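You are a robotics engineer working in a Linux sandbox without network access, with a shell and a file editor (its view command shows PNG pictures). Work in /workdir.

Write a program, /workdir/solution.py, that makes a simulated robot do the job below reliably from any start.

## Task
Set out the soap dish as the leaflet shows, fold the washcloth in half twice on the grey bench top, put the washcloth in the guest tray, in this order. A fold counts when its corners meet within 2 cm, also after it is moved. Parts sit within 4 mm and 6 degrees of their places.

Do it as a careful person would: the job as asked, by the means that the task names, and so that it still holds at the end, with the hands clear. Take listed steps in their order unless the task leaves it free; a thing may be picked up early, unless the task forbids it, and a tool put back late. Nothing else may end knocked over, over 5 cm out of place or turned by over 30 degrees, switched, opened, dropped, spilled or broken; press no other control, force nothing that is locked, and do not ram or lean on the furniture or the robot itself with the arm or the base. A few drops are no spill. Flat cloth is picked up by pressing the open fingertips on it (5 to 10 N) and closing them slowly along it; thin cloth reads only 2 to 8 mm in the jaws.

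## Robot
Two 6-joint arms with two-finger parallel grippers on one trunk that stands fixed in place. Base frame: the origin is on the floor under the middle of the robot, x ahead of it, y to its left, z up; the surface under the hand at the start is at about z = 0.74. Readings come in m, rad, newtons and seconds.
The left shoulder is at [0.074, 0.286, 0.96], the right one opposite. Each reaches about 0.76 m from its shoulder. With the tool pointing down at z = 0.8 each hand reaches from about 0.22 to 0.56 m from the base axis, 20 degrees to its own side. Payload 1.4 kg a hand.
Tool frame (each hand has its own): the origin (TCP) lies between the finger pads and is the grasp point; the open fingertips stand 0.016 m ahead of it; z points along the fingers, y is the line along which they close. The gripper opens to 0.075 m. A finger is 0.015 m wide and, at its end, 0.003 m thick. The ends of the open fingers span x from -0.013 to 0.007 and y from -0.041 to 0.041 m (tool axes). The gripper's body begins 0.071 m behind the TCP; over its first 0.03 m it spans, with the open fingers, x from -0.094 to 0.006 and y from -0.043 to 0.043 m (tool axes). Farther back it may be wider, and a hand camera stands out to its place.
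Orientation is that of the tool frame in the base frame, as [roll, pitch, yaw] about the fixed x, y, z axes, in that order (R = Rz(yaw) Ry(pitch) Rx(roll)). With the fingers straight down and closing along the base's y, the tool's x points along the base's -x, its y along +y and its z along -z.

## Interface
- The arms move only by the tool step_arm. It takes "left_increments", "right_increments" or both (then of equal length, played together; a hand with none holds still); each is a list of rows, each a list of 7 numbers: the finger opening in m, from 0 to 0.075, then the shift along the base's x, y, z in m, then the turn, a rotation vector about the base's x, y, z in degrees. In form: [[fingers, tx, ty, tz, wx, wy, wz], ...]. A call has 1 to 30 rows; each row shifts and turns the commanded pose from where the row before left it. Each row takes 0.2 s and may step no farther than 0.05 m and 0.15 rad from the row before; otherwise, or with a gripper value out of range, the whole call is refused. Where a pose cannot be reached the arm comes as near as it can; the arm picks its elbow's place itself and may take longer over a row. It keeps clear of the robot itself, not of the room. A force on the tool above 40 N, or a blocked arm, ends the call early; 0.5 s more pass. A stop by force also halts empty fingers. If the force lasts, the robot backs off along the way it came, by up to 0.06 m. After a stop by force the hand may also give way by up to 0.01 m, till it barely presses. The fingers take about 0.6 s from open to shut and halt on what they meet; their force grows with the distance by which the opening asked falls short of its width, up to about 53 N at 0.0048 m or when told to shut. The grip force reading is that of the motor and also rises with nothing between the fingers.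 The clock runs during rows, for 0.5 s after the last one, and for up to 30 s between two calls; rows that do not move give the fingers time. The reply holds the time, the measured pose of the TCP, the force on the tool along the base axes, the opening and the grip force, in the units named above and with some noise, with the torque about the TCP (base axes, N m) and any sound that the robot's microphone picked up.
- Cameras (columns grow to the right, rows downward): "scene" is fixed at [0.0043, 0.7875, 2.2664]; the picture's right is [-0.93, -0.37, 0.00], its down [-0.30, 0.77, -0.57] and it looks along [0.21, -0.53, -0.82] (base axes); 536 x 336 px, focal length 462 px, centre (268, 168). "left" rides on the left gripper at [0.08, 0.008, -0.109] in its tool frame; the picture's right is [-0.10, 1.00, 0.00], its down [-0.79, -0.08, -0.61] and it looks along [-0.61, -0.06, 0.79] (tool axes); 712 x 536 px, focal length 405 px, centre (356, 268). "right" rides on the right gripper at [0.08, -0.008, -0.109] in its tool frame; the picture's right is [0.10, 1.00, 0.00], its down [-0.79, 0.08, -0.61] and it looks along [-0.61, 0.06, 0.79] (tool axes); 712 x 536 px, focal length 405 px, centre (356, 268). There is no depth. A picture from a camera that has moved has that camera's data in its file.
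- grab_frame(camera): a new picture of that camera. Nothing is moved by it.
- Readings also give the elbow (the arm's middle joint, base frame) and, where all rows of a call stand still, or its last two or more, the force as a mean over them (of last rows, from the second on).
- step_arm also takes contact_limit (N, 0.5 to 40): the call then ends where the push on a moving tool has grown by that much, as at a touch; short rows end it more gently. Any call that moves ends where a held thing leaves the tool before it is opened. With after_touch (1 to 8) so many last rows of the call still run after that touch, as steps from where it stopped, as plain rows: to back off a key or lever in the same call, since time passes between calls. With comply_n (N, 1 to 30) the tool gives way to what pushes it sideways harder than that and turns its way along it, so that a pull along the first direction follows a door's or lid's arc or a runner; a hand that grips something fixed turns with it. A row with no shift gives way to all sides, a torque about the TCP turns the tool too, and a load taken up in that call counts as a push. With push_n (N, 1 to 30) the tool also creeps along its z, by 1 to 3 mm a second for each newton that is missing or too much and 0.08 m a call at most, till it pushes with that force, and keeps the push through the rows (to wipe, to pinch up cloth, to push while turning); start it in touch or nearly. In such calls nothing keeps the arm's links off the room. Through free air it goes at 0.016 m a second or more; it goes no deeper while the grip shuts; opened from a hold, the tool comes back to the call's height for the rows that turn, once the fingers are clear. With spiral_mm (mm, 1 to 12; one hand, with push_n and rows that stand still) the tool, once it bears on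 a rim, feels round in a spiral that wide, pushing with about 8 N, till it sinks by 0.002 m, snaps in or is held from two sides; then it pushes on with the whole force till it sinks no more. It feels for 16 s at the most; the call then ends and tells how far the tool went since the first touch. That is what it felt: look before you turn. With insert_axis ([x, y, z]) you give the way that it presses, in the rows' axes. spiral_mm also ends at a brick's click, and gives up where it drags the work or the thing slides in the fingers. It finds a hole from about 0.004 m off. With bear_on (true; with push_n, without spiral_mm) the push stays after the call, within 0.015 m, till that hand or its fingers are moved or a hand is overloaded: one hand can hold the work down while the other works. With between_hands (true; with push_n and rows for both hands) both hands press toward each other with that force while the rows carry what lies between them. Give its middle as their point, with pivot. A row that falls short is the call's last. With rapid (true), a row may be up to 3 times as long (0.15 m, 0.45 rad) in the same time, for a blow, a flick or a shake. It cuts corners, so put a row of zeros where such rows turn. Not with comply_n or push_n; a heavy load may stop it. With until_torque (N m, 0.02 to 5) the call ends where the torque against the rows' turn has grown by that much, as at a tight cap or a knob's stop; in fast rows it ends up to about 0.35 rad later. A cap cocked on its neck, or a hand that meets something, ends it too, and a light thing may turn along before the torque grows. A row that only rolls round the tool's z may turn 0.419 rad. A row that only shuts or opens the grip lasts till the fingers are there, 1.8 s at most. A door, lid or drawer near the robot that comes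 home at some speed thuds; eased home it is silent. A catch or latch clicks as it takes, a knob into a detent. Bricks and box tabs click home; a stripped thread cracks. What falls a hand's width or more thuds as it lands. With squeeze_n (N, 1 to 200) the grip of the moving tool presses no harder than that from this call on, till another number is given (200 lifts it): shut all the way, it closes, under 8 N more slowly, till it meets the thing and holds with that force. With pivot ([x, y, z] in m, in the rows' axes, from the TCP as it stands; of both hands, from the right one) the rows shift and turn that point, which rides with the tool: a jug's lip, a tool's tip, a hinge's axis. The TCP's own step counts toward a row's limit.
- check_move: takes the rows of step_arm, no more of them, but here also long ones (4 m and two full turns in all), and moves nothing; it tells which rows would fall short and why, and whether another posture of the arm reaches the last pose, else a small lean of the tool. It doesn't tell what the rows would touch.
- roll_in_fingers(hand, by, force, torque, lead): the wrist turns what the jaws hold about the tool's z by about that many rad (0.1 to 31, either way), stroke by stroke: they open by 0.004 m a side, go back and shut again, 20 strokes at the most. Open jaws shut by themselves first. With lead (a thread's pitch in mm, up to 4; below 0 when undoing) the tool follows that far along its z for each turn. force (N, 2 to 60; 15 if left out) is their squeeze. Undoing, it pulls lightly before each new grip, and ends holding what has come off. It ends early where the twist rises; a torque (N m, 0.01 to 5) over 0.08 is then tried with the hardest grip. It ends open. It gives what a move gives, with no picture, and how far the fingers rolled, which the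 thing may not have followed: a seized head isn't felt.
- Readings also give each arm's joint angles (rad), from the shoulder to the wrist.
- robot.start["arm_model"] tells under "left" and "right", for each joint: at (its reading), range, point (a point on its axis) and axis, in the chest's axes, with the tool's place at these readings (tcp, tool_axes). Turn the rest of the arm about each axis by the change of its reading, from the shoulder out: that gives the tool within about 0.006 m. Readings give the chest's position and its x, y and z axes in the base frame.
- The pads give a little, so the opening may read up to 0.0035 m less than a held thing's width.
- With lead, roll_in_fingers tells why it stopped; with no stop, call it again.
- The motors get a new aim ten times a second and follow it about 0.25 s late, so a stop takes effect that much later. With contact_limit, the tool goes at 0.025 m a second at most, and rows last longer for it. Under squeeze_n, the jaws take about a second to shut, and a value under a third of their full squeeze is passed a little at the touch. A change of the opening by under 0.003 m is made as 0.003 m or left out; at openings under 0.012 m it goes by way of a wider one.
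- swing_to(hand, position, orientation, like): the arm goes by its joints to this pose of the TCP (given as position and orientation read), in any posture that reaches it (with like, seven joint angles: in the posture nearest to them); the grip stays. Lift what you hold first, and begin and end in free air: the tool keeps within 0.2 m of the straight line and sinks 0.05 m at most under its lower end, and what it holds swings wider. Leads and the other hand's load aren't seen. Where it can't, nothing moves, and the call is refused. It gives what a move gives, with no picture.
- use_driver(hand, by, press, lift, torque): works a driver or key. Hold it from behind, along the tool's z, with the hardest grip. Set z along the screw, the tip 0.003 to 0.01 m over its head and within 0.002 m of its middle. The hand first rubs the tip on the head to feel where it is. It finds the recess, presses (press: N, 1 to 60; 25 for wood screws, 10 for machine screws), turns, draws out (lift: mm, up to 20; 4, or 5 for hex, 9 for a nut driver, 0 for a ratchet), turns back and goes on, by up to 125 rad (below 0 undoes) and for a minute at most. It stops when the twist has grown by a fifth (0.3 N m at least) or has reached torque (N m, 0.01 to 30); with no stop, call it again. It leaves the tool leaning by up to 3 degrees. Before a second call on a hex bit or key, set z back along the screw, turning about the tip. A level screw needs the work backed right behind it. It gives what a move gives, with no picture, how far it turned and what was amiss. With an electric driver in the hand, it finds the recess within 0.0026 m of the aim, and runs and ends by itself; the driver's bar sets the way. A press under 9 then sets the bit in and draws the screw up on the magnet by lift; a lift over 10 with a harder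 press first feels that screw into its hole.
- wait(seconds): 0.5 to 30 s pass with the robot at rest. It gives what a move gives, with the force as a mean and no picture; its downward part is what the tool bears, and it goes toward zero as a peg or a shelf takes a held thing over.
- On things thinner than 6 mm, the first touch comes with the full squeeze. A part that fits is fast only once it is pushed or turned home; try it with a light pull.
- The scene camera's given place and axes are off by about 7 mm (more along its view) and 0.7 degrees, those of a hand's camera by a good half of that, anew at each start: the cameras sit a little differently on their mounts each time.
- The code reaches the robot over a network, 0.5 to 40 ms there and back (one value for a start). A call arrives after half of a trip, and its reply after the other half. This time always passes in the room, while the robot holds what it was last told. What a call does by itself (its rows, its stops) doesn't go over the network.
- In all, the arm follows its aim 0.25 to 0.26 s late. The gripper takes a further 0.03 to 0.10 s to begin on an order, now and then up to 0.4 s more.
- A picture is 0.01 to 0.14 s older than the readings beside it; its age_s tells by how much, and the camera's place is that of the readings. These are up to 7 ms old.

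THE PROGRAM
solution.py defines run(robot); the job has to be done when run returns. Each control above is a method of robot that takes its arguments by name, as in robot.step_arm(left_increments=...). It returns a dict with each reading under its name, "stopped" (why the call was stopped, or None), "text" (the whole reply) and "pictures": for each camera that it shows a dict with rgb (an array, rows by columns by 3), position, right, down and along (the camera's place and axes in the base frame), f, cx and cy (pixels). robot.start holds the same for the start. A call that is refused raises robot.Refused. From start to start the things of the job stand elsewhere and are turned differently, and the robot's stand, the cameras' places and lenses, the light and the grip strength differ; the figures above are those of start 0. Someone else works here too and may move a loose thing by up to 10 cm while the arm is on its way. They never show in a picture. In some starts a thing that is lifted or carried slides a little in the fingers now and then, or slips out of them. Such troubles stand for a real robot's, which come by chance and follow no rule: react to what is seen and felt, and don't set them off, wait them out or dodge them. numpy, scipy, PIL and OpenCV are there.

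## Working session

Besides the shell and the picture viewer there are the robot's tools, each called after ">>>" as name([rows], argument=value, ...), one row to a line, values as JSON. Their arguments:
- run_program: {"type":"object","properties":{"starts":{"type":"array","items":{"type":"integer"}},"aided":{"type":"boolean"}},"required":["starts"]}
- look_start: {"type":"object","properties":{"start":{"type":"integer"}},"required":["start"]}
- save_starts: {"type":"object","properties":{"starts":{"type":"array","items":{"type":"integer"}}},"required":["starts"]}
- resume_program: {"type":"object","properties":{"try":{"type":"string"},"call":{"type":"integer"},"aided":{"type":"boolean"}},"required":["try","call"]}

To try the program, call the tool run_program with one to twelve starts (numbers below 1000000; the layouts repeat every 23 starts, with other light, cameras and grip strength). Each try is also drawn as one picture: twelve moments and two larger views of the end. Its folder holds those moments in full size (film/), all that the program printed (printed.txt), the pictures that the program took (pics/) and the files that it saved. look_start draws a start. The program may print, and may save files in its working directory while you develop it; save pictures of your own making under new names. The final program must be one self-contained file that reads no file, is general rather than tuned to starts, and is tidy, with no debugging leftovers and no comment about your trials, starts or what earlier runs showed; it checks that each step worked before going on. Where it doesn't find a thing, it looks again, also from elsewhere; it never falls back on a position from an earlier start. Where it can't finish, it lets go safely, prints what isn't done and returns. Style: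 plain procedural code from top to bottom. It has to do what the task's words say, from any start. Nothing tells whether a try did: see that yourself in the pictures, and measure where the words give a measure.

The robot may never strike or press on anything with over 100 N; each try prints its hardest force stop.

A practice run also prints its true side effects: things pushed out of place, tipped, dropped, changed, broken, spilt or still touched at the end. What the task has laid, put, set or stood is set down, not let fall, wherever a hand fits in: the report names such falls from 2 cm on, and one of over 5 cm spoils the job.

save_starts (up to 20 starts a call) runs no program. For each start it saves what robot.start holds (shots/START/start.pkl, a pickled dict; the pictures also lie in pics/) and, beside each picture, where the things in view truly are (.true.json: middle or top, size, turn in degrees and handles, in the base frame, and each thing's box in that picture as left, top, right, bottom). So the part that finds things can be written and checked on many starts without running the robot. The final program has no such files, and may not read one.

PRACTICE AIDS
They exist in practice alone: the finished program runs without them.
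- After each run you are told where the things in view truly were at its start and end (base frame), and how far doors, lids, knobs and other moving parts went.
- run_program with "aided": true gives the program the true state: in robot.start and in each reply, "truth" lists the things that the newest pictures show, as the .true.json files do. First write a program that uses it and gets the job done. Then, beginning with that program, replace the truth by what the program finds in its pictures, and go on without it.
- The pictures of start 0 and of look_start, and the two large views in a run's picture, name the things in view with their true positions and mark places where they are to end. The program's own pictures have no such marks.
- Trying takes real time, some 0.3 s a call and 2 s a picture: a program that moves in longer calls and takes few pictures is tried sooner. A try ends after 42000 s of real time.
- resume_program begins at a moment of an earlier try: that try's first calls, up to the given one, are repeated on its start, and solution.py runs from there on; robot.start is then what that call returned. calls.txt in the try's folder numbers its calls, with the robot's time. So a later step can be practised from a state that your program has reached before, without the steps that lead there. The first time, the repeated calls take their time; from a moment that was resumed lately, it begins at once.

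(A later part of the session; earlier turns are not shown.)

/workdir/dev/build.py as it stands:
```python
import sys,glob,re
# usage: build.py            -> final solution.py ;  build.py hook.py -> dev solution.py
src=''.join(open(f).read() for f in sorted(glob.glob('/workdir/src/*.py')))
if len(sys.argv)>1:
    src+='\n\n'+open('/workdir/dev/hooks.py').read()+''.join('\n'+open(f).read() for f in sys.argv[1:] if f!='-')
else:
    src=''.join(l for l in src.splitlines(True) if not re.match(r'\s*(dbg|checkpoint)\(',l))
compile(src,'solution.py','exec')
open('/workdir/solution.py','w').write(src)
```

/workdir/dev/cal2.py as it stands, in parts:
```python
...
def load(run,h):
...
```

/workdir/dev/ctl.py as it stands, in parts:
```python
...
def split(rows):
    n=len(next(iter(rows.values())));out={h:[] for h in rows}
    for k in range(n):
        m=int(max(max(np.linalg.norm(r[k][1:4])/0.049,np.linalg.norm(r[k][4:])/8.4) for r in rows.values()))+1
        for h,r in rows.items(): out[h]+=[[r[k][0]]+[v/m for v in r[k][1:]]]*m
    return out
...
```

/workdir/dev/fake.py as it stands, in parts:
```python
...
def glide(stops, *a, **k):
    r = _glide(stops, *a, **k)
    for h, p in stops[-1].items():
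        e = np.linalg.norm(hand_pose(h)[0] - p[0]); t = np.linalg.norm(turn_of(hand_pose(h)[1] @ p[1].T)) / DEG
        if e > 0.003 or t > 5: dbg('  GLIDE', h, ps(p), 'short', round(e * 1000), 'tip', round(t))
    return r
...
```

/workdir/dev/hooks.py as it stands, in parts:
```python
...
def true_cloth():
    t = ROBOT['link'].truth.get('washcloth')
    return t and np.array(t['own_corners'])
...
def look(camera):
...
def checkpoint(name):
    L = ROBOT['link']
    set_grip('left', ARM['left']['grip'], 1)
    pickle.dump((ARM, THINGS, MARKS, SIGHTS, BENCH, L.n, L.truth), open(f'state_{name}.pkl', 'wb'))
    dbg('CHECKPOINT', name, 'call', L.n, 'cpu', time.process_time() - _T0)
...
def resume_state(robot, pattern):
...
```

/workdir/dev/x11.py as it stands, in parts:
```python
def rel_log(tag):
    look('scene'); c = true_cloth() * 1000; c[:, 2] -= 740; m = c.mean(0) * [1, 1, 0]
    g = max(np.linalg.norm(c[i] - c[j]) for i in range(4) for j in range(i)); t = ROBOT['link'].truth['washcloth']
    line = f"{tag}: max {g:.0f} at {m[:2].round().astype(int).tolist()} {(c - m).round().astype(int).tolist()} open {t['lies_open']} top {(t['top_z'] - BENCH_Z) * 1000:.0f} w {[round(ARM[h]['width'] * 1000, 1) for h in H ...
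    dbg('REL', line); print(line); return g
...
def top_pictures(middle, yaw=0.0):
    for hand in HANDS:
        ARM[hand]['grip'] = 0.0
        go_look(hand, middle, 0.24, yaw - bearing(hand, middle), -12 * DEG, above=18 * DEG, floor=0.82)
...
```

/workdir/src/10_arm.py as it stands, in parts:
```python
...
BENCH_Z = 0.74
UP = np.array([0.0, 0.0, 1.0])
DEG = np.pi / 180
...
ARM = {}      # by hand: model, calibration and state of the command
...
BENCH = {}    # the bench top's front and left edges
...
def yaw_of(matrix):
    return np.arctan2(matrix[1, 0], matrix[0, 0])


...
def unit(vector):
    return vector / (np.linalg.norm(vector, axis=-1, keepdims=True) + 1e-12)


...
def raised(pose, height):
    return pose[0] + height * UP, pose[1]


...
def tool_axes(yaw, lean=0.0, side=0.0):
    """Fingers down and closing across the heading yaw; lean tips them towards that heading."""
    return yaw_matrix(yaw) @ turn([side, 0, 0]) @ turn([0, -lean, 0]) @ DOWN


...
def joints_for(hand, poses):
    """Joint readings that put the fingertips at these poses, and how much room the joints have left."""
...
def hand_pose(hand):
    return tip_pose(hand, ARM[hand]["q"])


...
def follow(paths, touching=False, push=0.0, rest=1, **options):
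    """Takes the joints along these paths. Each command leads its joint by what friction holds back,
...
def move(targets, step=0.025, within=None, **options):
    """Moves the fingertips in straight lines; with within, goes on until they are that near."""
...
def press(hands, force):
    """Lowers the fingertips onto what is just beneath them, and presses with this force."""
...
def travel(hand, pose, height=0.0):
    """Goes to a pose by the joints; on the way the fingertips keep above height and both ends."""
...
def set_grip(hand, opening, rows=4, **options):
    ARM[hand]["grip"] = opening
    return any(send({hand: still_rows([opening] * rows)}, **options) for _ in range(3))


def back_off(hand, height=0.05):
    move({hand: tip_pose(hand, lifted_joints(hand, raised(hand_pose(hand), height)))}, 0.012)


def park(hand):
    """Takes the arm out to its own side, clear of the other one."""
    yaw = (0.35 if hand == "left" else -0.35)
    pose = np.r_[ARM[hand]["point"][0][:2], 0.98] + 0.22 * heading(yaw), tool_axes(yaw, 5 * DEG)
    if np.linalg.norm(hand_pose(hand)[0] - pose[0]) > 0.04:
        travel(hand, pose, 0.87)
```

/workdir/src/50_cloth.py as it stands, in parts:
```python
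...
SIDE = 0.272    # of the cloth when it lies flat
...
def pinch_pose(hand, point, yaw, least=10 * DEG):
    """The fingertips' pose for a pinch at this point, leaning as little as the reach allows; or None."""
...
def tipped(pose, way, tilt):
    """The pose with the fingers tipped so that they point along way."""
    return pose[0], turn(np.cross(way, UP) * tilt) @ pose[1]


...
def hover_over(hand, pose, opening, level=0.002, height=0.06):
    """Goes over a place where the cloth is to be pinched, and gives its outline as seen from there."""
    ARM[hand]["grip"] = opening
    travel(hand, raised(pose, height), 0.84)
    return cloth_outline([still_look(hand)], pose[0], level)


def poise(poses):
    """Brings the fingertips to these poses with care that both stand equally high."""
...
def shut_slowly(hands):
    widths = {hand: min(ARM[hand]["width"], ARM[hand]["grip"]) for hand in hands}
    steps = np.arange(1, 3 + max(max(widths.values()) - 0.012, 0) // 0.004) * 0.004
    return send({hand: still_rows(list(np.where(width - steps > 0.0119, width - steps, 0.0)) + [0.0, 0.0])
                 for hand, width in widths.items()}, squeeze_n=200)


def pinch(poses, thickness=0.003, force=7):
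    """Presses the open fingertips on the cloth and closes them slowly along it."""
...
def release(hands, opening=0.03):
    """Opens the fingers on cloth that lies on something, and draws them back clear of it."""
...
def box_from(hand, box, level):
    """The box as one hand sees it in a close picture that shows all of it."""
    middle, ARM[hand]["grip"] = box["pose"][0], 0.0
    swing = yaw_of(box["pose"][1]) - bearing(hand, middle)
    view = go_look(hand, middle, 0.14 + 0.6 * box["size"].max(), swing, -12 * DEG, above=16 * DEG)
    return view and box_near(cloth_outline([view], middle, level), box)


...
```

```bash
cd /workdir; cat dev/x11.py dev/e11.py dev/hooks.py; cat dev/pick.py; ls runs; ls runs/021_start3 runs/021_start3/pics
```

```text
def rel_log(tag):
    look('scene'); c = true_cloth() * 1000; c[:, 2] -= 740; m = c.mean(0) * [1, 1, 0]
    g = max(np.linalg.norm(c[i] - c[j]) for i in range(4) for j in range(i)); t = ROBOT['link'].truth['washcloth']
    line = f"{tag}: max {g:.0f} at {m[:2].round().astype(int).tolist()} {(c - m).round().astype(int).tolist()} open {t['lies_open']} top {(t['top_z'] - BENCH_Z) * 1000:.0f} w {[round(ARM[h]['width'] * 1000, 1) for h in HANDS]}"
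    dbg('REL', line); print(line); return g
def watch(hand, point, yaw):
    ARM[hand]['grip'] = 0.0
    travel(hand, view_pose(hand, point, 0.3, tool_axes(yaw, 25 * DEG), 12 * DEG), 0.86)
def top_pictures(middle, yaw=0.0):
    for hand in HANDS:
        ARM[hand]['grip'] = 0.0
        go_look(hand, middle, 0.24, yaw - bearing(hand, middle), -12 * DEG, above=18 * DEG, floor=0.82)
def tent_comb(box, inset, opening, force=7, tilt=30, roll=0, height=0.045):
    seen = box_from('left', box, 0.006); middle, axes = seen['pose']
    point = seen['corners'][[1, 2]].mean(0) - inset * axes[:, 0]
    pose = pinch_pose('left', point, yaw_of(axes))
    hover_over('left', pose, opening, 0.006)
    pinch({'left': pose}, 0.006, force); look('left'); rel_log('pinched')
    rolled = turn([0, -roll * DEG, 0]) @ pose[1]
    glide([{'left': (point + 0.17 * UP, rolled)}], rest=3); rel_log('lifted'); look('left')
    x, edge = 0.42, BENCH['left']
    def at(y, z, t=0, r=0): return {'left': tipped((np.array([x, y, BENCH_Z + z]), turn([0, -r * DEG, 0]) @ tool_axes(0, 10 * DEG)), Y, t * DEG)}
    glide([at(edge + 0.07, 0.17, 0, roll), at(edge + 0.07, height + 0.02, 0, roll)], 0.03)
    glide([at(edge, height, tilt / 2, roll / 2), at(edge - 0.14, height - 0.01, tilt), at(edge - 0.19, 0.02, tilt)], 0.015)
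    rel_log('draped'); look('left')
    release(['left']); rel_log('quarter')
    return np.array([x - 0.068 + inset, edge - 0.13, BENCH_Z])
def flip_one(box, inset, opening, out=0.005, force=7, tilt=40):
    seen = box_from('left', box, 0.006); middle, axes = seen['pose']; c = seen['corners']
    along = axes[:, 1]; start = c[1] + inset * unit(c[0] - c[1]); end = c[2] + inset * unit(c[3] - c[2])
    pose = pinch_pose('left', start + (opening / 2 - out) * along, yaw_of(axes))
    hover_over('left', pose, opening, 0.006)
    pinch({'left': pose}, 0.005, force); look('left'); rel_log('pinched')
    s0 = opening - out; mid = (start + end) / 2; r = SIDE / 2 - s0
    stops = [{'left': tipped((mid + a * r * along + z * r * UP, pose[1]), -along, t * tilt * DEG)} for a, z, t in ((-0.95, 0.35, 0), (-0.5, 0.72, 0), (0, 0.85, 0.3), (0.5, 0.68, 0.7), (0.85, 0.38, 1))]
    glide(stops[:3], 0.015); look('left'); rel_log('over')
    glide(stops[3:] + [{'left': tipped((end - s0 * along + 0.018 * UP, pose[1]), -along, tilt * DEG)}], 0.012); look('left'); rel_log('down')
    release(['left']); rel_log('quarter')
    return (middle + c[[2, 3]].mean(0)) / 2
def run(robot):
    resume_state(robot, '018_start*/state_half.pkl')
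    k = int(os.getcwd().split('/')[-1][:3]) - FIRST
    c = true_cloth(); m = np.r_[c.mean(0)[:2] - [0.068, 0], BENCH_Z]
    box = {'pose': (m, np.eye(3)), 'size': np.array([0.14, 0.28])}
    f, *a = PLAN[k]; print(f.__name__, a)
    m = f(box, *a)
    top_pictures(m); checkpoint('quarter')
FIRST = 21
PLAN = [(tent_comb, 0.028, 0.07), (tent_comb, 0.048, 0.07), (flip_one, 0.045, 0.04)]
# ---------------- dev hooks (never in the final file)
import pickle, os, time, json, traceback
np.set_printoptions(precision=4, suppress=True, linewidth=220)
_LOG = open('dbg.txt', 'w')
_FLOG = open('force.txt', 'w')
_T0 = time.process_time()
def dbg(*a):
    n = ROBOT['link'].n if ROBOT else 0
    print(f'[{n}]', *[(f'{x:.4f}' if isinstance(x, (float, np.floating)) else x) for x in a], file=_LOG, flush=True)
def ps(p): return f'({p[0][0]:.4f} {p[0][1]:.4f} {p[0][2]:.4f} | {yaw_of(p[1])/DEG:.1f})'
class Proxy:
    def __init__(s, robot, n=0):
        s.r = robot; s.start = robot.start; s.Refused = robot.Refused; s.n = n; s.truth = {}; s.note(robot.start)
    def note(s, r):
        for t in r.get('truth') or []:
            s.truth[t['name'] + ('' if 'centre' in t else ' top')] = t
    def __getattr__(s, name):
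        f = getattr(s.r, name)
        def g(**k):
            r = f(**k); s.n += 1; s.note(r)
            if name != 'grab_frame' and 'left_contact_force' in r:
                print(s.n, round(r['time_s'], 1), *[(h[0], np.round(r[h + '_contact_force']).tolist(), np.round(np.array(r[h + '_joint angles'])[JOINTS], 2).tolist(), r[h + '_grip_width']) for h in HANDS if h + '_increments' in k], file=_FLOG, flush=True)
            if r.get('stopped') or 'out of reach' in r.get('text', ''):
                dbg('STOP', r.get('stopped'), [l[:300] for l in r['text'].split('\n') if not l.startswith(('left_', 'right_', 'chest', 'time_s', 'stopped'))])
            for line in r.get('text', '').split('\n'):
                if 'heard' in line.lower() or 'sound' in line.lower() or 'thud' in line.lower(): dbg('SOUND', line[:200])
            return r
        return g
_NAMES = {'tray': 'guest tray', 'dish': 'soap dish', 'rest': 'slatted soap rest', 'soap': 'soap bar'}
def true_pose(n):
    t = ROBOT['link'].truth.get(_NAMES[n])
    return t and flat_pose(*t['centre'][:2], t['foot_top_z'][0], t['yaw'] * DEG)
def true_lie(n):
    p, t = true_pose(n), true_pose('tray')
    if not p or not t: return ''
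    tr = ROBOT['link'].truth[_NAMES[n]]; o = compose(inverse(seat_of(n, t)), p)
    return f"TRUE {(o[0] * 1000).round(1)} yaw {wrap(yaw_of(o[1]), np.pi) / DEG:.1f} tilt {tr['tilt']}"
def true_cloth():
    t = ROBOT['link'].truth.get('washcloth')
    return t and np.array(t['own_corners'])
_VIEWS = []
_look = look
def look(camera):
    v = _look(camera); L = ROBOT['link']
    _VIEWS.append({'n': L.n, 'camera': camera, 'q': v.get('q'), 'width': v.get('width'), 'f': v['f'], 'centre': v['centre'], 'pose': v['pose'],
                   'truth': dict(L.truth), 'error': {h: ARM[h]['error'] for h in HANDS}, 'mount': {h: ARM[h]['camera'] for h in HANDS},
                   'qs': {h: ARM[h]['q'] for h in HANDS}, 'widths': {h: ARM[h]['width'] for h in HANDS},
                   'things': dict(THINGS), 'bench': dict(BENCH)})
    v['n'] = L.n
    pickle.dump((ARM, _VIEWS), open('views.pkl', 'wb'))
    return v
def checkpoint(name):
    L = ROBOT['link']
    set_grip('left', ARM['left']['grip'], 1)
    pickle.dump((ARM, THINGS, MARKS, SIGHTS, BENCH, L.n, L.truth), open(f'state_{name}.pkl', 'wb'))
    dbg('CHECKPOINT', name, 'call', L.n, 'cpu', time.process_time() - _T0)
def restore(robot, path):
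    a, t, m, s, b, n, truth = pickle.load(open(path, 'rb'))
    ARM.update(a); THINGS.update(t); MARKS.update(m); SIGHTS.extend(s); BENCH.update(b)
    ROBOT['link'] = Proxy(robot, n); ROBOT['link'].truth = truth | ROBOT['link'].truth
    for h in HANDS: ARM[h]['range'][2, 0] = 0.55; ARM[h].setdefault('bias', np.zeros(6))
    take_reading(robot.start)
def resume_state(robot, pattern):
    import glob
    best = None
    for path in glob.glob('/workdir/runs/' + pattern):
        a = pickle.load(open(path, 'rb'))[0]; ARM.update(a)
        d = sum(np.linalg.norm(chain(h, a[h]['q'])[0][0] - np.array(robot.start[h + '_position'])) for h in HANDS)
        if best is None or d < best[0]: best = d, path
    restore(robot, best[1]); dbg('restored', best)
    return int(best[1].split('_start')[1].split('/')[0])
def start_number(): return int(os.getcwd().split('_start')[-1])
def cloth_log(tag, cam='scene'):
    t = ROBOT['link'].truth.get('washcloth')
    if not t: return ''
    look(cam); t = ROBOT['link'].truth.get('washcloth')
    c = np.array(t['own_corners']); c[:, 2] -= BENCH_Z
    d = lambda i, j: int(round(np.linalg.norm(c[i] - c[j]) * 1000))
    dbg('CLOTH', tag, (c * 1000).round().astype(int).tolist(), 'd03', d(0, 3), 'd12', d(1, 2), 'd01', d(0, 1), 'd23', d(2, 3), 'd02', d(0, 2), 'd13', d(1, 3), 'open', t['lies_open'], 'top', round(t['top_z'] - BENCH_Z, 3),
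        'w', [ARM[h]['width'] for h in HANDS], 't', ROBOT['reply']['time_s'])
    return ''
def pinch_log(poses):
    out = ''
    for h, p in poses.items():
        n = hand_pose(h); d = n[0] - p[0]; close = unit(p[1][:, 1] * [1, 1, 0])
        out += f"{h[0]}: along {d @ close * 1000:.1f} across {d @ np.cross(close, UP) * 1000:.1f} z {d[2] * 1000:.1f} tilt {(np.arcsin(n[1][2, 1]) - np.arcsin(p[1][2, 1])) / DEG:.2f} yaw {turn_of(n[1] @ p[1].T)[2] / DEG:.1f} w {ARM[h]['width'] * 1000:.1f} | "
    return out
def bx(b): return b and f"{ps(b['pose'])} size {(b['size']*1000).round()} stray {b['stray']*1000:.0f} gaps {(b['gaps']*1000).round()} corners {(b['corners'][:, :2]*1000).round().astype(int).tolist()}"
_run = globals().get('run')
def run(robot):
    _run(Proxy(robot))
from lib import *
# usage: pick.py cols scale run:n run:n ...   (n = call number, nearest at or before)
ims=[];lab=[]
for a in sys.argv[3:]:
    run,n=a.split(':'); d=f'/workdir/runs/{run}'
    vs=pickle.load(open(d+'/views.pkl','rb'))[1]
    files=[f for f in sorted(glob.glob(d+'/pics/*.png'),key=lambda f:int(os.path.basename(f).split('_')[0])) if not os.path.basename(f).startswith('000')]
    for m in n.split(','):
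        i=max(i for i,v in enumerate(vs) if v['n']<=int(m))
        ims.append(np.clip(cv2.imread(files[i])*1.2,0,255).astype(np.uint8));lab.append(f"{run} {vs[i]['n']} {vs[i]['camera']}")
mont(ims,int(sys.argv[1]),float(sys.argv[2]),lab,'/workdir/view/m.png')
002_start1
004_start0
005_start5
005_start9
006_start5
007_start5
008_start10
009_start0
009_start14
009_start6
010_start0
010_start15
010_start17
010_start4
011_start0
011_start1
011_start13
011_start14
011_start15
011_start17
011_start2
011_start20
011_start22
011_start4
011_start6
011_start8
012_start0
013_start14
014_start0
015_start0
016_start0
016_start1
016_start13
016_start14
016_start15
016_start17
016_start2
016_start20
016_start22
016_start4
016_start6
016_start8
017_start22
018_start10
018_start11
018_start13
018_start15
018_start16
018_start18
018_start2
018_start3
018_start4
018_start5
018_start7
018_start9
019_start15
019_start16
019_start3
020_start5
021_start3
022_start3
023_start3
runs/021_start3:
calls.txt
dbg.txt
film
film.png
force.txt
pics
printed.txt
solution.py
state_quarter.pkl
views.pkl

runs/021_start3/pics:
400_left.json
400_left.png
403_left.json
403_left.png
412_left.json
412_left.png
413_scene.json
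413_scene.png
415_scene.json
415_scene.png
416_left.json
416_left.png
419_scene.json
419_scene.png
420_left.json
420_left.png
423_scene.json
423_scene.png
426_left.json
426_left.png
430_right.json
430_right.png
```

```bash
cd /workdir/dev; cat ../runs/021_start3/dbg.txt | cut -c1-260; python3 pick.py 3 0.75 021_start3:367,371,375,381,385 022_start3:367,371,375,385
```

```text
[352] restored (np.float64(0.0005360059427865941), '/workdir/runs/018_start3/state_half.pkl')
[356] box near (0.3925 0.0225 0.7400 | 0.0) size [139. 283.] stray 4 gaps [1. 4. 5. 2.] corners [[320, -120], [463, -118], [461, 164], [326, 164]]
[360] over l: along 0.6 across -0.1 z 14.1 tilt 0.16 yaw -0.1 w 69.9 | 
[363] pressed l: along 0.4 across -0.0 z 6.0 tilt 0.10 yaw 0.0 w 69.9 | 
[364] STOP stopped in row 12 (left hand): the held thing left the tool; the commanded pose is now the measured one ["left joints allow a turn about the tool's z of: [2.793, -1.396]"]
[365] pressed l: along 0.1 across 0.1 z 6.4 tilt 0.09 yaw 0.1 w 69.6 | 
[366] closed l: along -1.4 across 0.8 z 6.2 tilt -0.31 yaw 0.1 w 8.6 | 
[368] REL pinched: max 213 at [470, 23] [[2, 102, 5], [4, -105, 9], [0, -104, 3], [-5, 108, 3]] open 0.42 top 35 w [8.6, 0.0]
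[370] REL lifted: max 56 at [469, 13] [[15, 2, 65], [0, -23, 57], [3, -6, 54], [-19, 28, 43]] open 0.13 top 188 w [8.5, 0.0]
[374] REL draped: max 41 at [470, 206] [[16, -5, 3], [2, -9, 3], [0, -2, 8], [-18, 17, 11]] open 0.24 top 47 w [8.1, 0.0]
[378] REL quarter: max 39 at [469, 207] [[15, -4, 3], [3, -9, 3], [1, -3, 8], [-18, 16, 11]] open 0.27 top 37 w [30.2, 0.0]
[386] CHECKPOINT quarter call 386 cpu 2.4059
```

View /workdir/view/m.png

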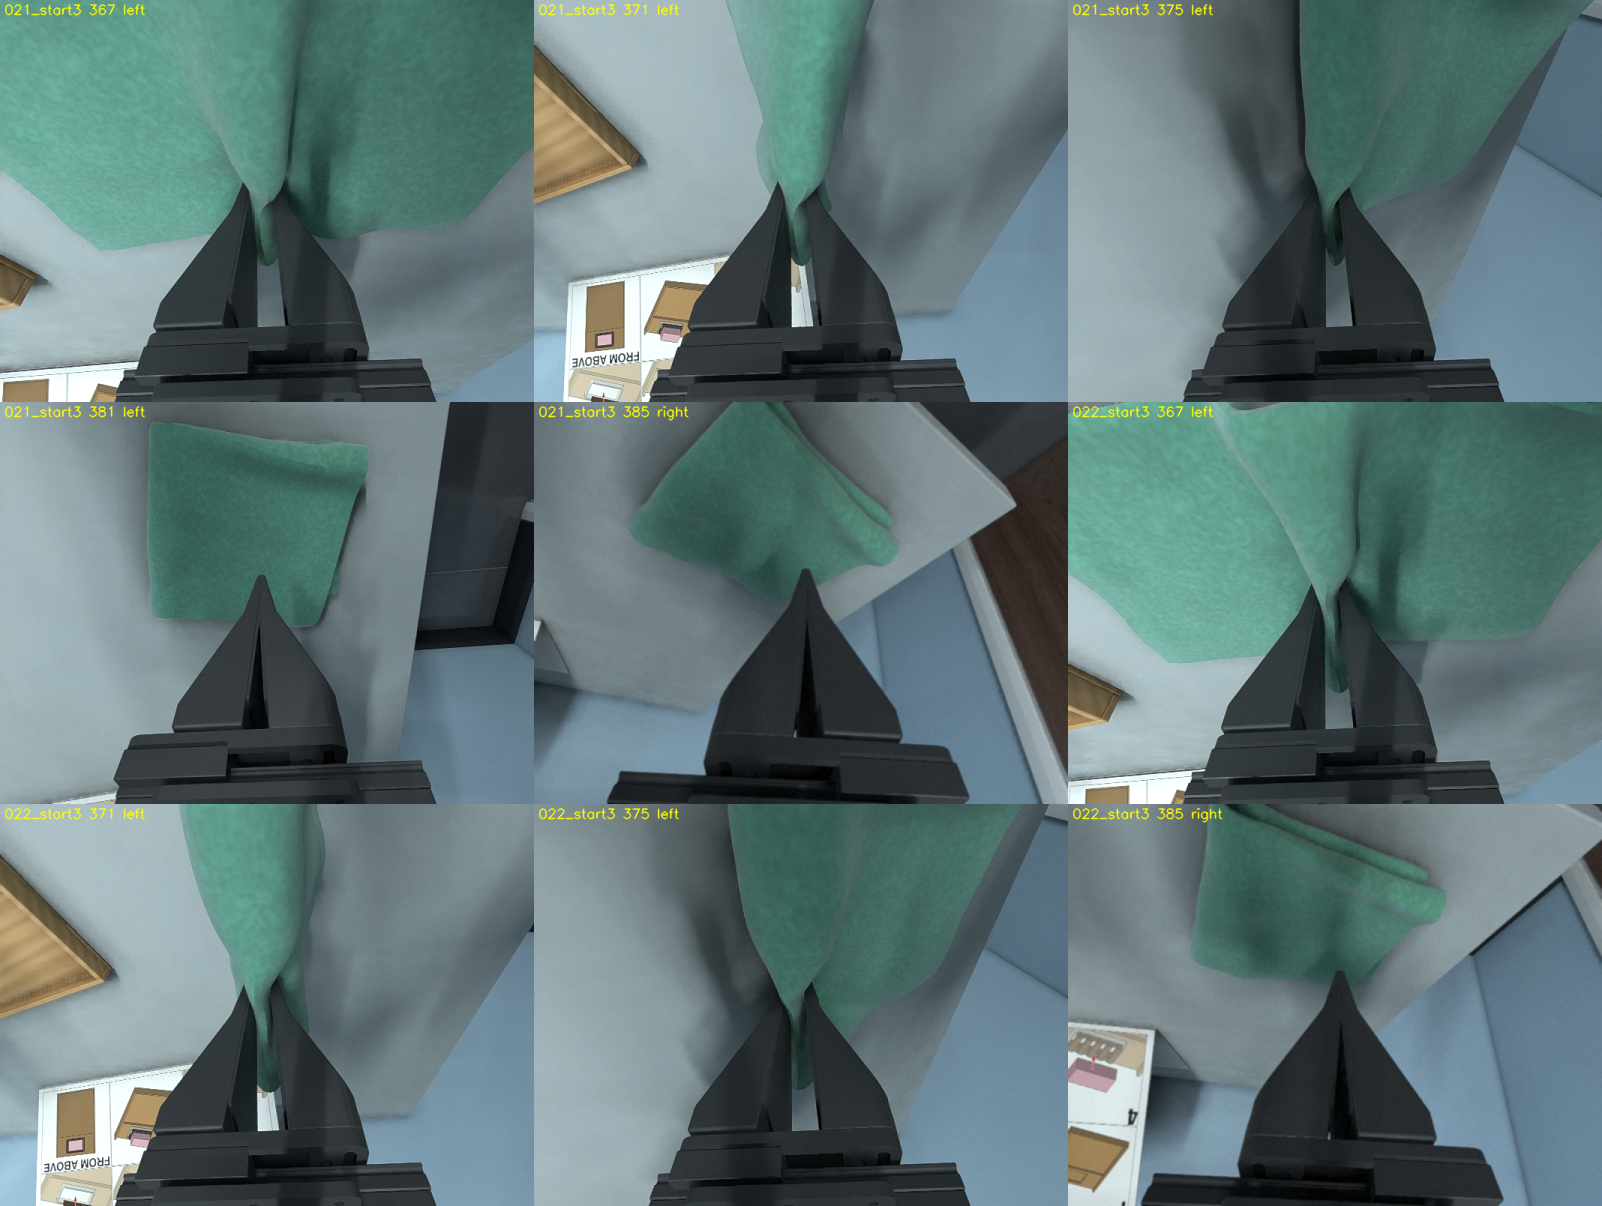

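```bash
cd /workdir/dev; cat ../runs/023_start3/dbg.txt | cut -c1-260; python3 pick.py 3 0.7 023_start3:356,366,369,372,379,383
```

```text
[352] restored (np.float64(0.0005360059427865941), '/workdir/runs/018_start3/state_half.pkl')
[356] box near (0.3928 0.0225 0.7400 | -0.0) size [139. 283.] stray 4 gaps [1. 4. 5. 2.] corners [[320, -120], [463, -118], [462, 164], [326, 164]]
[361] over l: along 0.5 across -0.8 z 11.2 tilt 0.03 yaw -0.0 w 40.0 | 
[364] pressed l: along 1.3 across -1.2 z 6.1 tilt 0.25 yaw -0.1 w 40.0 | 
[365] closed l: along 8.7 across -1.4 z 5.9 tilt 2.28 yaw 0.0 w 6.6 | 
[367] REL pinched: max 269 at [450, 28] [[6, 124, 6], [-2, -140, 12], [-2, -114, 9], [-1, 130, 3]] open 0.48 top 27 w [6.6, 0.0]
[370] REL over: max 164 at [448, 91] [[8, 61, 6], [-2, -72, 92], [-7, -56, 76], [1, 66, 3]] open 0.31 top 100 w [4.8, 0.0]
[373] REL down: max 56 at [448, 143] [[10, 17, 7], [-4, -21, 38], [-9, -18, 18], [2, 22, 3]] open 0.27 top 55 w [4.6, 0.0]
[376] REL quarter: max 35 at [447, 162] [[9, 4, 7], [-3, 7, 20], [-6, -21, 20], [1, 9, 3]] open 0.27 top 44 w [29.6, 0.0]
[384] CHECKPOINT quarter call 384 cpu 1.4345
```

View /workdir/view/m.png

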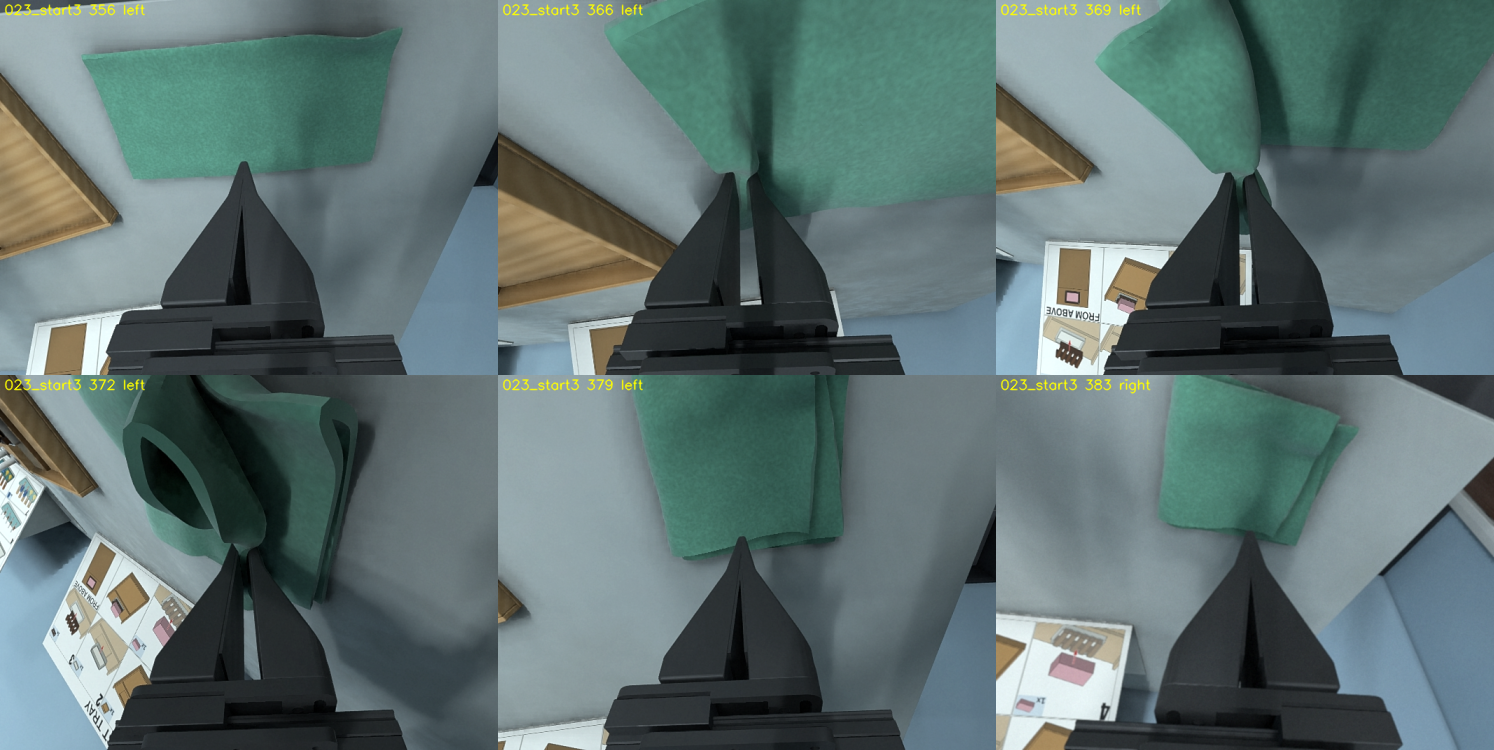

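```bash
cd /workdir; grep -n "CLOTH\|CHECKPOINT" runs/018_start3/dbg.txt | cut -c1-230 | sed -n 1,22p; python3 - <<'E'
import pickle
s=pickle.load(open('runs/018_start3/state_half.pkl','rb')); print(s[4], s[1]['tray'], s[6]['washcloth'])
E
sed -n 1,140p src/20_see.py
```

```text
40:[88] CHECKPOINT survey call 88 cpu 19.0907
95:[144] CHECKPOINT dish call 144 cpu 23.1177
160:[214] CHECKPOINT rest call 214 cpu 29.2083
223:[276] CHECKPOINT soap call 276 cpu 34.0053
224:[279] CHECKPOINT parts call 279 cpu 34.1168
225:[288] CLOTH heap [[491, 12, 3], [538, -87, 3], [317, 5, 6], [462, 153, 4]] d03 144 d12 239 d01 110 d23 207 d02 174 d13 252 open 0.4300 top 0.0540 w [0.0, 0.0] t 435.1000
234:[305] CLOTH hanging [[597, 105, 29], [629, -144, 80], [589, -82, 272], [585, 139, 274]] d03 248 d12 206 d01 256 d23 221 d02 307 d13 346 open 0.1600 top 0.3000 w [0.0073, 0.0046] t 475.1000
236:[308] CLOTH draped [[593, 152, 3], [586, -124, 4], [323, -86, 11], [317, 143, 3]] d03 276 d12 266 d01 276 d23 229 d02 360 d13 379 open 0.9500 top 0.0230 w [0.0074, 0.0046] t 483.2000
240:[320] CLOTH flat [[593, 152, 3], [586, -124, 4], [315, -109, 4], [315, 154, 4]] d03 278 d12 271 d01 276 d23 263 d02 381 d13 388 open 0.9800 top 0.0090 w [0.0, 0.0] t 507.7000
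241:[321] CHECKPOINT flat call 321 cpu 36.4548
248:[333] CLOTH pinched [[572, 156, 3], [576, -121, 3], [334, -119, 3], [329, 156, 3]] d03 243 d12 242 d01 277 d23 275 d02 364 d13 371 open 0.9000 top 0.0160 w [0.0047, 0.0052] t 532.2000
250:[338] CLOTH hanging [[522, 158, 11], [548, -116, 9], [524, -112, 4], [516, 160, 5]] d03 9 d12 25 d01 275 d23 272 d02 270 d13 278 open 0.1200 top 0.1410 w [0.0043, 0.0046] t 537.3000
252:[340] CLOTH draped [[453, 162, 6], [457, -114, 10], [453, -112, 4], [446, 165, 3]] d03 8 d12 7 d01 276 d23 277 d02 274 d13 279 open 0.5000 top 0.0250 w [0.0043, 0.0046] t 542.0000
255:[351] CLOTH half [[453, 162, 6], [457, -114, 10], [453, -112, 4], [446, 165, 3]] d03 8 d12 7 d01 276 d23 277 d02 274 d13 279 open 0.5200 top 0.0270 w [0.0, 0.0] t 568.6000
256:[352] CHECKPOINT half call 352 cpu 37.8910
265:[370] CLOTH pinched [[449, 136, 6], [446, -99, 9], [442, -96, 3], [442, 139, 3]] d03 8 d12 8 d01 235 d23 235 d02 232 d13 238 open 0.4100 top 0.0390 w [0.0088, 0.0] t 606.6000
267:[374] CLOTH hanging [[522, -47, 18], [486, -43, 3], [491, -23, 3], [500, -12, 3]] d03 44 d12 21 d01 39 d23 14 d02 42 d13 34 open 0.1100 top 0.1410 w [0.0085, 0.0] t 613.6000
269:[376] CLOTH draped [[440, -41, 7], [424, -41, 3], [445, -20, 3], [454, -20, 3]] d03 26 d12 30 d01 16 d23 9 d02 22 d13 37 open 0.2600 top 0.0450 w [0.0085, 0.0] t 617.8000
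272:[386] CLOTH quarter [[440, -41, 7], [425, -41, 3], [445, -20, 3], [454, -20, 3]] d03 26 d12 29 d01 16 d23 9 d02 22 d13 36 open 0.2800 top 0.0330 w [0.0, 0.0] t 638.0000
273:[395] CHECKPOINT quarter call 395 cpu 39.6975
282:[413] CLOTH pinched [[430, -44, 9], [419, -43, 3], [439, -23, 3], [447, -24, 3]] d03 27 d12 28 d01 13 d23 8 d02 24 d13 34 open 0.2700 top 0.0340 w [0.0, 0.0078] t 690.9000
284:[417] CLOTH hanging [[545, -23, 7], [505, -23, 10], [510, -6, 6], [515, -4, 3]] d03 36 d12 18 d01 40 d23 6 d02 39 d13 23 open 0.1100 top 0.1510 w [0.0, 0.0072] t 697.3000
{'taken': array([[False, False, False, ..., False, False, False],
       [False, False, False, ..., False, False, False],
       [False, False, False, ..., False, False, False],
       ...,
       [False, False, False, ..., False, False, False],
       [False, False, False, ..., False, False, False],
       [False, False, False, ..., False, False, False]], shape=(370, 630)), 'front': np.float64(0.2859999999999999), 'left': np.float64(0.30000000000000016)} (array([ 0.45810831, -0.32801368,  0.74      ]), array([[-0.96130944,  0.27547079,  0.        ],
       [-0.27547079, -0.96130944, -0.        ],
       [-0.        ,  0.        ,  1.        ]])) {'name': 'washcloth', 'centre': [0.39, 0.023, 0.747], 'corners': [[0.322, -0.117, 0.756], [0.457, -0.114, 0.75], [0.453, 0.162, 0.746], [0.319, 0.158, 0.766]], 'top_z': 0.767, 'own_corners': [[0.453, 0.162, 0.746], [0.457, -0.114, 0.75], [0.453, -0.112, 0.744], [0.446, 0.165, 0.743]], 'lies_open': 0.52}


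# ------------------------------------------------------------------ pictures

# Convex pieces of the finger on the tool's +y side (y from its pad), in the tool frame.
FINGER_CUTS = [(0.016, 0.0065, -0.008, 0.003), (-0.013, 0.006, -0.029, 0.007),
               (-0.052, 0.006, -0.058, 0.024), (-0.071, 0.004, -0.060, 0.025)]
APEX = np.array([0.0062, 0.0388, 0.0150])   # the corner of an open fingertip that the camera sees on top


def project(view, points):
    local = (points - view["pose"][0]) @ view["pose"][1]
    return local[..., :2] / np.maximum(local[..., 2:], 1e-3) * view["f"] + view["centre"]


def on_plane(view, pixels, z):
    rays = np.c_[(pixels - view["centre"]) / view["f"], np.ones(len(pixels))] @ view["pose"][1].T
    return view["pose"][0] + rays * ((z - view["pose"][0][2]) / np.minimum(rays[:, 2:], -1e-3))


def sample(image, pixels):
    """Interpolated values of an image at pixels given as an array of rows by columns by 2."""
    pixels = pixels.astype(np.float32)
    return cv2.remap(image, pixels[..., 0], pixels[..., 1], cv2.INTER_LINEAR, borderMode=cv2.BORDER_REPLICATE)


def gripper_mask(view, hand, width):
    """Where the hand's own gripper hides the view."""
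    mask = np.zeros(view["rgb"].shape[:2], np.uint8)
    pieces = [[(x, y, z) for x in (0.004, -0.06) for y in (-0.062, 0.062) for z in (-0.062, -0.085)]]
    for side in (-1, 1):
        cuts = [[(x, side * (width / 2 + y), z) for x in (near, far) for y in (0, thick)]
                for z, near, far, thick in FINGER_CUTS]
        pieces += [a + b for a, b in zip(cuts, cuts[1:])]
    for piece in pieces:
        pixels = project(view | {"pose": ARM[hand]["camera"]}, np.array(piece) - TIP)
        cv2.fillConvexPoly(mask, cv2.convexHull(pixels.round().astype(np.int32)), 1)
    return cv2.dilate(mask, np.ones((9, 9), np.uint8)) > 0


def make_view(picture, camera):
    rgb = np.asarray(picture["rgb"])
    view = {"camera": camera, "rgb": rgb, "f": picture["f"], "centre": np.array([picture["cx"], picture["cy"]]) - 0.5,
            "log": np.log(cv2.GaussianBlur(rgb.astype(np.float32), (0, 0), 0.8) + 6)}
    if camera in HANDS:
        view.update(q=ARM[camera]["q"], width=ARM[camera]["width"])
        return refresh(view)
    return view | {"pose": camera_pose(picture), "blind": np.zeros(rgb.shape[:2], bool)}


def refresh(view):
    """Works out a hand camera's place with the present calibration."""
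    hand = view["camera"]
    view["hand"] = tip_pose(hand, view["q"])
    view["pose"] = compose(view["hand"], ARM[hand]["camera"])
    view["blind"] = gripper_mask(view, hand, view["width"])
    return view


def look(camera):
    return make_view(ROBOT["link"].grab_frame(camera=camera)["pictures"][camera], camera)


def shade(view, weights):
    return view["log"] @ np.array(weights, np.float32)


def fingertip_pixel(view, guess):
    """The top of the dark fingertip near this pixel, if it stands out from what is behind it."""
    left, top = int(guess[0]) - 40, int(guess[1]) - 40
    patch = cv2.GaussianBlur(view["rgb"].max(2).astype(np.float32), (0, 0), 0.7)[top:top + 100, left:left + 80]
    patch = cv2.resize(patch, None, fx=4, fy=4)
    dark, light = np.percentile(patch[-60:], 15), np.median(patch[:200])
    mask = cv2.morphologyEx((patch < dark + 0.45 * (light - dark)).astype(np.uint8), cv2.MORPH_OPEN, np.ones((9, 9)))
    labels = cv2.connectedComponents(mask)[1]
    if light < 1.6 * dark + 5 or not labels[-1].any():
        return None
    rows, columns = np.nonzero(labels == np.bincount(labels[-1][labels[-1] > 0]).argmax())
    cap = columns[rows < rows.min() + 10]
    if rows.min() < 8 or np.ptp(cap) > 50:
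        return None
    return np.array([left + (cap.mean() + 0.5) / 4 - 0.5, top + rows.min() / 4 - 0.5])


def calibrate_camera(hand, views):
    """Finds how the camera sits on the gripper from where it sees the open fingertips."""
    mount, corners = ARM[hand]["camera"], APEX * [[1, -1, 1], [1, 1, 1]] - TIP
    typical = {"rgb": np.median([view["rgb"] for view in views], axis=0)}
    seen = []
    for guess in project(views[0] | {"pose": mount}, corners):
        found = [p for p in (fingertip_pixel(view, guess) for view in views + [typical]) if p is not None]
        if not found:
            return False
        seen.append(np.median(found, axis=0))

    def moved(x):
        return mount[0] + x[:3], mount[1] @ yaw_matrix(x[3])

    change = least_squares(lambda x: (project(views[0] | {"pose": moved(x)}, corners) - seen).ravel(),
                           np.zeros(4), x_scale=0.01).x
    if np.linalg.norm(change[:3]) > 0.02 or abs(change[3]) > 2 * DEG:
        return False
    ARM[hand]["camera"] = moved(change)
    return True


# ------------------------------------------------------------------ shapes of the things

# Weights of log red, green and blue that are high on a material.
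WOODY, BRIGHT, WHITE = (1, 0, -1), (1 / 3, 1 / 3, 1 / 3), (0, 0.3, 0.7)
BROWN, PINK, GREEN = (1, -0.7, -0.45), (1, -2, 1), (-1, 1.5, -0.5)
TRAY_FLOOR, DECK, POCKET_Y, WELL_Y, WELL = 0.005, 0.013, 0.100, -0.039, 0.194
X, Y, Z = np.eye(3)


def edge_points(a, b, faces, weights, radius=0.0, crease=False):
    """Points along an edge between two faces. A crease shows from every side, others only as an outline."""
    a, b = np.array(a, float), np.array(b, float)
    count = max(2, round(np.linalg.norm(b - a) / 0.004))
    return [(a + (b - a) * (i + 0.5) / count - radius * (faces[0] + faces[1]), unit(b - a), *faces,
             weights, radius, crease) for i in range(count)]


def ring_points(half, y, z, level, facing, weights, radius=0.0, trim=0.0, crease=False):
    """The four edges of a level rectangle; facing is 1 for a block and -1 for a hole."""
    points = []
    for s in (-1, 1):
        points += edge_points((s * half[0], y - half[1] + trim, z), (s * half[0], y + half[1] - trim, z),
                              (level, facing * s * X), weights, radius, crease)
        points += edge_points((trim - half[0], y + s * half[1], z), (half[0] - trim, y + s * half[1], z),
                              (level, facing * s * Y), weights, radius, crease)
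    return points


def block_points(size, weights, radius, corner):
    half = np.array(size[:2]) / 2
    points = ring_points(half, 0, size[2], Z, 1, weights, radius, corner)
    points += ring_points(half, 0, 0, -Z, 1, weights, radius, corner)
    for sx, sy in ((1, 1), (1, -1), (-1, 1), (-1, -1)):
        x, y = sx * half[0], sy * half[1]
```

```bash
cd /workdir; cat > dev/x12.py <<'E'
def flip(box, inset, opening, out, tilt=30, force=7, hand='left', fix=0.0, top=0.85):
    seen = box_from(hand, box, 0.006); middle, axes = seen['pose']; c = seen['corners']
    along = axes[:, 1]; start = c[1] + inset * unit(c[0] - c[1]); end = c[2] + inset * unit(c[3] - c[2])
    pose = pinch_pose(hand, start + (opening / 2 - out) * along, yaw_of(axes))
    hover_over(hand, pose, opening, 0.006)
    pinch({hand: pose}, 0.006, force); look(hand); rel_log('pinched')
    s0 = opening - out; mid = (start + end) / 2; r = SIDE / 2 - s0
    stops = [{hand: tipped((mid + a * r * along + (0.012 + z * r) * UP, pose[1]), -along, t * tilt * DEG)} for a, z, t in ((-0.95, 0.35, 0), (-0.5, 0.72, 0), (0, top, 0.3), (0.5, 0.68, 0.7), (0.85, 0.38, 1))]
    glide(stops[:3], 0.015); look(hand); rel_log('over')
    last = tipped((end - s0 * along + 0.022 * UP, pose[1]), -along, tilt * DEG)
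    glide(stops[3:] + [{hand: last}], 0.012); look(hand); rel_log('down')
    set_grip(hand, 0.03, 4); look(hand); rel_log('open')
    glide([{hand: (last[0] + 0.02 * along + 0.004 * UP, last[1])}, {hand: (last[0] + (s0 + 0.02) * along + 0.015 * UP, last[1])}, {hand: (last[0] + (s0 + 0.03) * along + 0.08 * UP, last[1])}], 0.012)
    rel_log('quarter')
    m = (middle + c[[2, 3]].mean(0)) / 2
    if fix:
        top_pictures(m); park('right')
        t = true_cloth(); off = (c[1] + c[2]) / 2 - np.array([0.455, 0.024, BENCH_Z]) - [0.004, 0, 0]
        goal = t[[0, 1, 3]].mean(0); d = (goal - t[2]) * [1, 1, 0]
        p = t[2] * [1, 1, 0] + BENCH_Z * UP + off - 0.025 * along - 0.025 * axes[:, 0]
        pose = pinch_pose(hand, p, yaw_of(axes))
        hover_over(hand, pose, fix, 0.012)
        pinch({hand: pose}, 0.012, 5); look(hand); rel_log('repinched')
        glide([{hand: (p + 0.025 * UP, pose[1])}, {hand: (p + d + 0.025 * UP, pose[1])}, {hand: (p + d + 0.016 * UP, pose[1])}], 0.008); look(hand); rel_log('pulled')
        release([hand]); rel_log('fixed')
    return m
def overhang(box, inset=0.035, opening=0.04, tilt=45):
    hand = 'left'
    seen = box_from(hand, box, 0.006); middle, axes = seen['pose']; c = seen['corners']
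    p = c[[2, 3]].mean(0) - 0.06 * axes[:, 1]
    pose = p, tool_axes(-90 * DEG, 5 * DEG)
    hover_over(hand, pose, 0.07, 0.006)
    poise({hand: raised(pose, 0.013)}); move({hand: raised(pose, 0.004)}, 0.005, touching=True); press([hand], 3)
    d = BENCH['left'] + 0.022 - c[[2, 3], 1].mean(); z = hand_pose(hand)[0][2] - BENCH_Z
    follow({hand: joints_for(hand, [(p + s * d * Y + z * UP, pose[1]) for s in np.linspace(0.05, 1, 20)])[0]}, push=3)
    look(hand); rel_log('dragged'); back_off(hand, 0.06)
    box = {'pose': (middle + d * Y, axes), 'size': box['size']}
    seen = box_from(hand, box, 0.006); middle, axes = seen['pose']; c = seen['corners']
    along = -axes[:, 1]; start = c[2] + inset * unit(c[3] - c[2]); end = c[1] + inset * unit(c[0] - c[1])
    base = tool_axes(yaw_of(axes), 10 * DEG)
    pose = tipped((start + 0.014 * along + 0.002 * UP, base), along, tilt * DEG)
    ARM[hand]['grip'] = opening
    travel(hand, (pose[0] - 0.05 * along + 0.01 * UP, pose[1]), 0.84); look(hand)
    move({hand: (pose[0] - 0.035 * along, pose[1])}, 0.01); move({hand: pose}, 0.008, touching=True); look(hand)
    shut_slowly([hand]); ARM[hand]['grip'] = 0.0; look(hand); rel_log('pinched')
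    s0 = 0.014; mid = (start + end) / 2; r = SIDE / 2 - s0
    stops = [{hand: tipped((mid + a * r * along + z * r * UP, base), -along, t * DEG)} for a, z, t in ((-0.97, 0.25, -40), (-0.5, 0.72, -15), (0, 0.85, 10), (0.5, 0.68, 30), (0.85, 0.38, 40))]
    glide(stops[:3], 0.015); look(hand); rel_log('over')
    glide(stops[3:] + [{hand: tipped((end - s0 * along + 0.02 * UP, base), -along, 40 * DEG)}], 0.012); look(hand); rel_log('down')
    release([hand]); rel_log('quarter')
    return (middle + c[[0, 1]].mean(0)) / 2
E
cat > dev/e11.py <<'E'
def run(robot):
    resume_state(robot, '018_start*/state_half.pkl')
    k = int(os.getcwd().split('/')[-1][:3]) - FIRST
    c = true_cloth(); m = np.r_[c.mean(0)[:2] - [0.068, 0], BENCH_Z]
    box = {'pose': (m, np.eye(3)), 'size': np.array([0.14, 0.28])}
    f, a = PLAN[k]; print(f.__name__, a)
    m = f(box, **a)
    top_pictures(m); checkpoint('quarter')
FIRST = 24
PLAN = [(flip, dict(inset=0.04, opening=0.066, out=-0.012)), (flip, dict(inset=0.04, opening=0.026, out=-0.012, fix=0.026)), (overhang, {})]
E
python3 dev/build.py dev/x11.py dev/x12.py dev/e11.py; cat dev/fake.py | head -60
```

```text
# offline stand-in: exact kinematics, cloth drawn as a polygon that follows a script. usage: fake.py run variant
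import sys, os, pickle, glob
os.makedirs('/tmp/fake_start0', exist_ok=True); os.chdir('/tmp/fake_start0')
exec(compile(open('/workdir/solution.py').read(), '/workdir/solution.py', 'exec'))
class Fake:
    class Refused(Exception): pass
    def __init__(s, run):
        s.a, t, m, si, b, n, s.truth0 = pickle.load(open(f'/workdir/runs/{run}/state_parts.pkl', 'rb'))
        ARM.update(s.a); s.cmd = {h: chain(h, s.a[h]['q'])[0] for h in HANDS}; s.w = {h: 0.05 for h in HANDS}
        s.pics = pickle.load(open(f'/workdir/shots/{int(run.split("start")[1]) % 23}/start.pkl', 'rb'))['pictures']
        s.t = 0; c = np.array(s.truth0['washcloth']['own_corners']); s.poly = np.array([c[2], c[1], c[1] + [0.02, 0.1, 0], c[3]]); s.start = s.reply(); s.low = 9
    def reply(s):
        r = {'stopped': None, 'text': '', 'time_s': s.t}
        for h in HANDS:
            r.update({h + '_position': s.cmd[h][0].tolist(), h + '_orientation': Rotation.from_matrix(s.cmd[h][1]).as_euler('xyz').tolist(), h + '_grip_width': s.w[h], h + '_contact_force': [0, 0, 0], h + '_joint angles': [0] * 7})
        r['truth'] = [dict(s.truth0['washcloth'], lies_open=1.0, own_corners=np.tile(s.poly[0], (4, 1)).tolist())]
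        return r
    def step_arm(s, **k):
        for h in HANDS:
            rows = k.get(h + '_increments', [])
            assert len(rows) <= 30 and (h + '_increments' not in k or rows)
            for row in rows:
                assert 0 <= row[0] <= 0.075 and np.linalg.norm(row[1:4]) <= 0.05 and np.linalg.norm(row[4:]) * DEG <= 0.15, row
                s.cmd[h] = s.cmd[h][0] + row[1:4], turn(np.array(row[4:]) * DEG) @ s.cmd[h][1]; s.w[h] = max(row[0], 0.004)
        if 'left_increments' in k and 'right_increments' in k: assert len(k['left_increments']) == len(k['right_increments'])
        s.t += 0.5 + 0.2 * max(len(k.get(h + '_increments', [])) for h in HANDS)
        return s.reply()
    def grab_frame(s, camera):
        p = dict(s.pics[camera]); im = np.full(p['rgb'].shape, 130, np.uint8)
        pose = compose(hand_pose(camera), ARM[camera]['camera']) if camera in HANDS else camera_pose(p)
        P = np.concatenate([np.linspace(a, b, 20) for a, b in zip(s.poly, np.roll(s.poly, 1, 0))]); P[:, 2] = 0.742
        u = project({'pose': pose, 'f': p['f'], 'centre': np.array([p['cx'], p['cy']]) - 0.5}, P)
        cv2.fillPoly(im, [np.clip(u, -5000, 5000).round().astype(np.int32)], (60, 130, 90)); p['rgb'] = im
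        return s.reply() | {'pictures': {camera: p}}
F = Fake(sys.argv[1]); restore(F, f'/workdir/runs/{sys.argv[1]}/state_parts.pkl')
# no friction in the stand-in
FRICTION[:] = 0; STIFFNESS[:] = 1e5
for h in HANDS: ARM[h]['lead'][:] = 0
_drape = drape
def rect(c, sx, sy): return np.array([c + [a * sx / 2, b * sy / 2, 0] for a, b in ((-1, -1), (1, -1), (1, 1), (-1, 1))])
def drape(ends, way, path):
    r = _drape(ends, way, path); length = 0.24 if path[0][1] > 0.2 else 0.12; c = np.mean([p[0] for p in ends.values()], 0) - way * length / 2
    F.poly = rect(c, SIDE, SIDE) if length > 0.2 else rect(c, SIDE / 2, SIDE) if len(ends) == 2 else rect(c, SIDE / 2, SIDE / 2)
    return r
def true_flat(): return True
_glide = glide
def glide(stops, *a, **k):
    r = _glide(stops, *a, **k)
    for h, p in stops[-1].items():
        e = np.linalg.norm(hand_pose(h)[0] - p[0]); t = np.linalg.norm(turn_of(hand_pose(h)[1] @ p[1].T)) / DEG
        if e > 0.003 or t > 5: dbg('  GLIDE', h, ps(p), 'short', round(e * 1000), 'tip', round(t))
    return r
exec(sys.argv[2]); print('time', F.t, 'calls', ROBOT['link'].n)
```

```bash
cd /workdir; python3 dev/fake.py 018_start3 "
F.poly=rect(np.array([0.39,0.023,0.74]),0.136,0.272); park('right'); box={'pose': (np.array([0.39,0.023,0.74]), np.eye(3)), 'size': np.array([0.14, 0.28])}
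flip(box,0.04,0.066,-0.012); flip(box,0.04,0.026,-0.012,fix=0.026)
_bo=back_off
def back_off(*a):
    _bo(*a); F.poly=rect(np.array([0.39,0.186,0.74]),0.136,0.272)
overhang(box)" | tail -3; grep GLIDE /tmp/fake_start0/dbg.txt
```

```text
down: max 0 at [322, 50] [[0, 0, 0], [0, 0, 0], [0, 0, 0], [0, 0, 0]] open 1.0 top 54 w [4.0, 4.0]
quarter: max 0 at [322, 50] [[0, 0, 0], [0, 0, 0], [0, 0, 0], [0, 0, 0]] open 1.0 top 54 w [30.0, 4.0]
time 136.40000000000003 calls 381
[376]   GLIDE left (0.4217 0.0657 0.7600 | 173.5) short 0 tip 9
[380]   GLIDE left (0.4023 0.0260 0.8200 | 174.4) short 0 tip 7
```

```bash
cd /workdir; python3 - <<'E'
import json,glob
for t in json.load(open('shots/3/pics/000_scene.true.json')) if glob.glob('shots/3/pics/000_scene.true.json') else []:
    print(str(t)[:300])
E
ls shots/3 shots/3/pics
```

```text
time_s
things
shots/3:
pics
start.pkl

shots/3/pics:
000_left.json
000_left.png
000_left.true.json
000_right.json
000_right.png
000_right.true.json
000_scene.json
000_scene.png
000_scene.true.json
```

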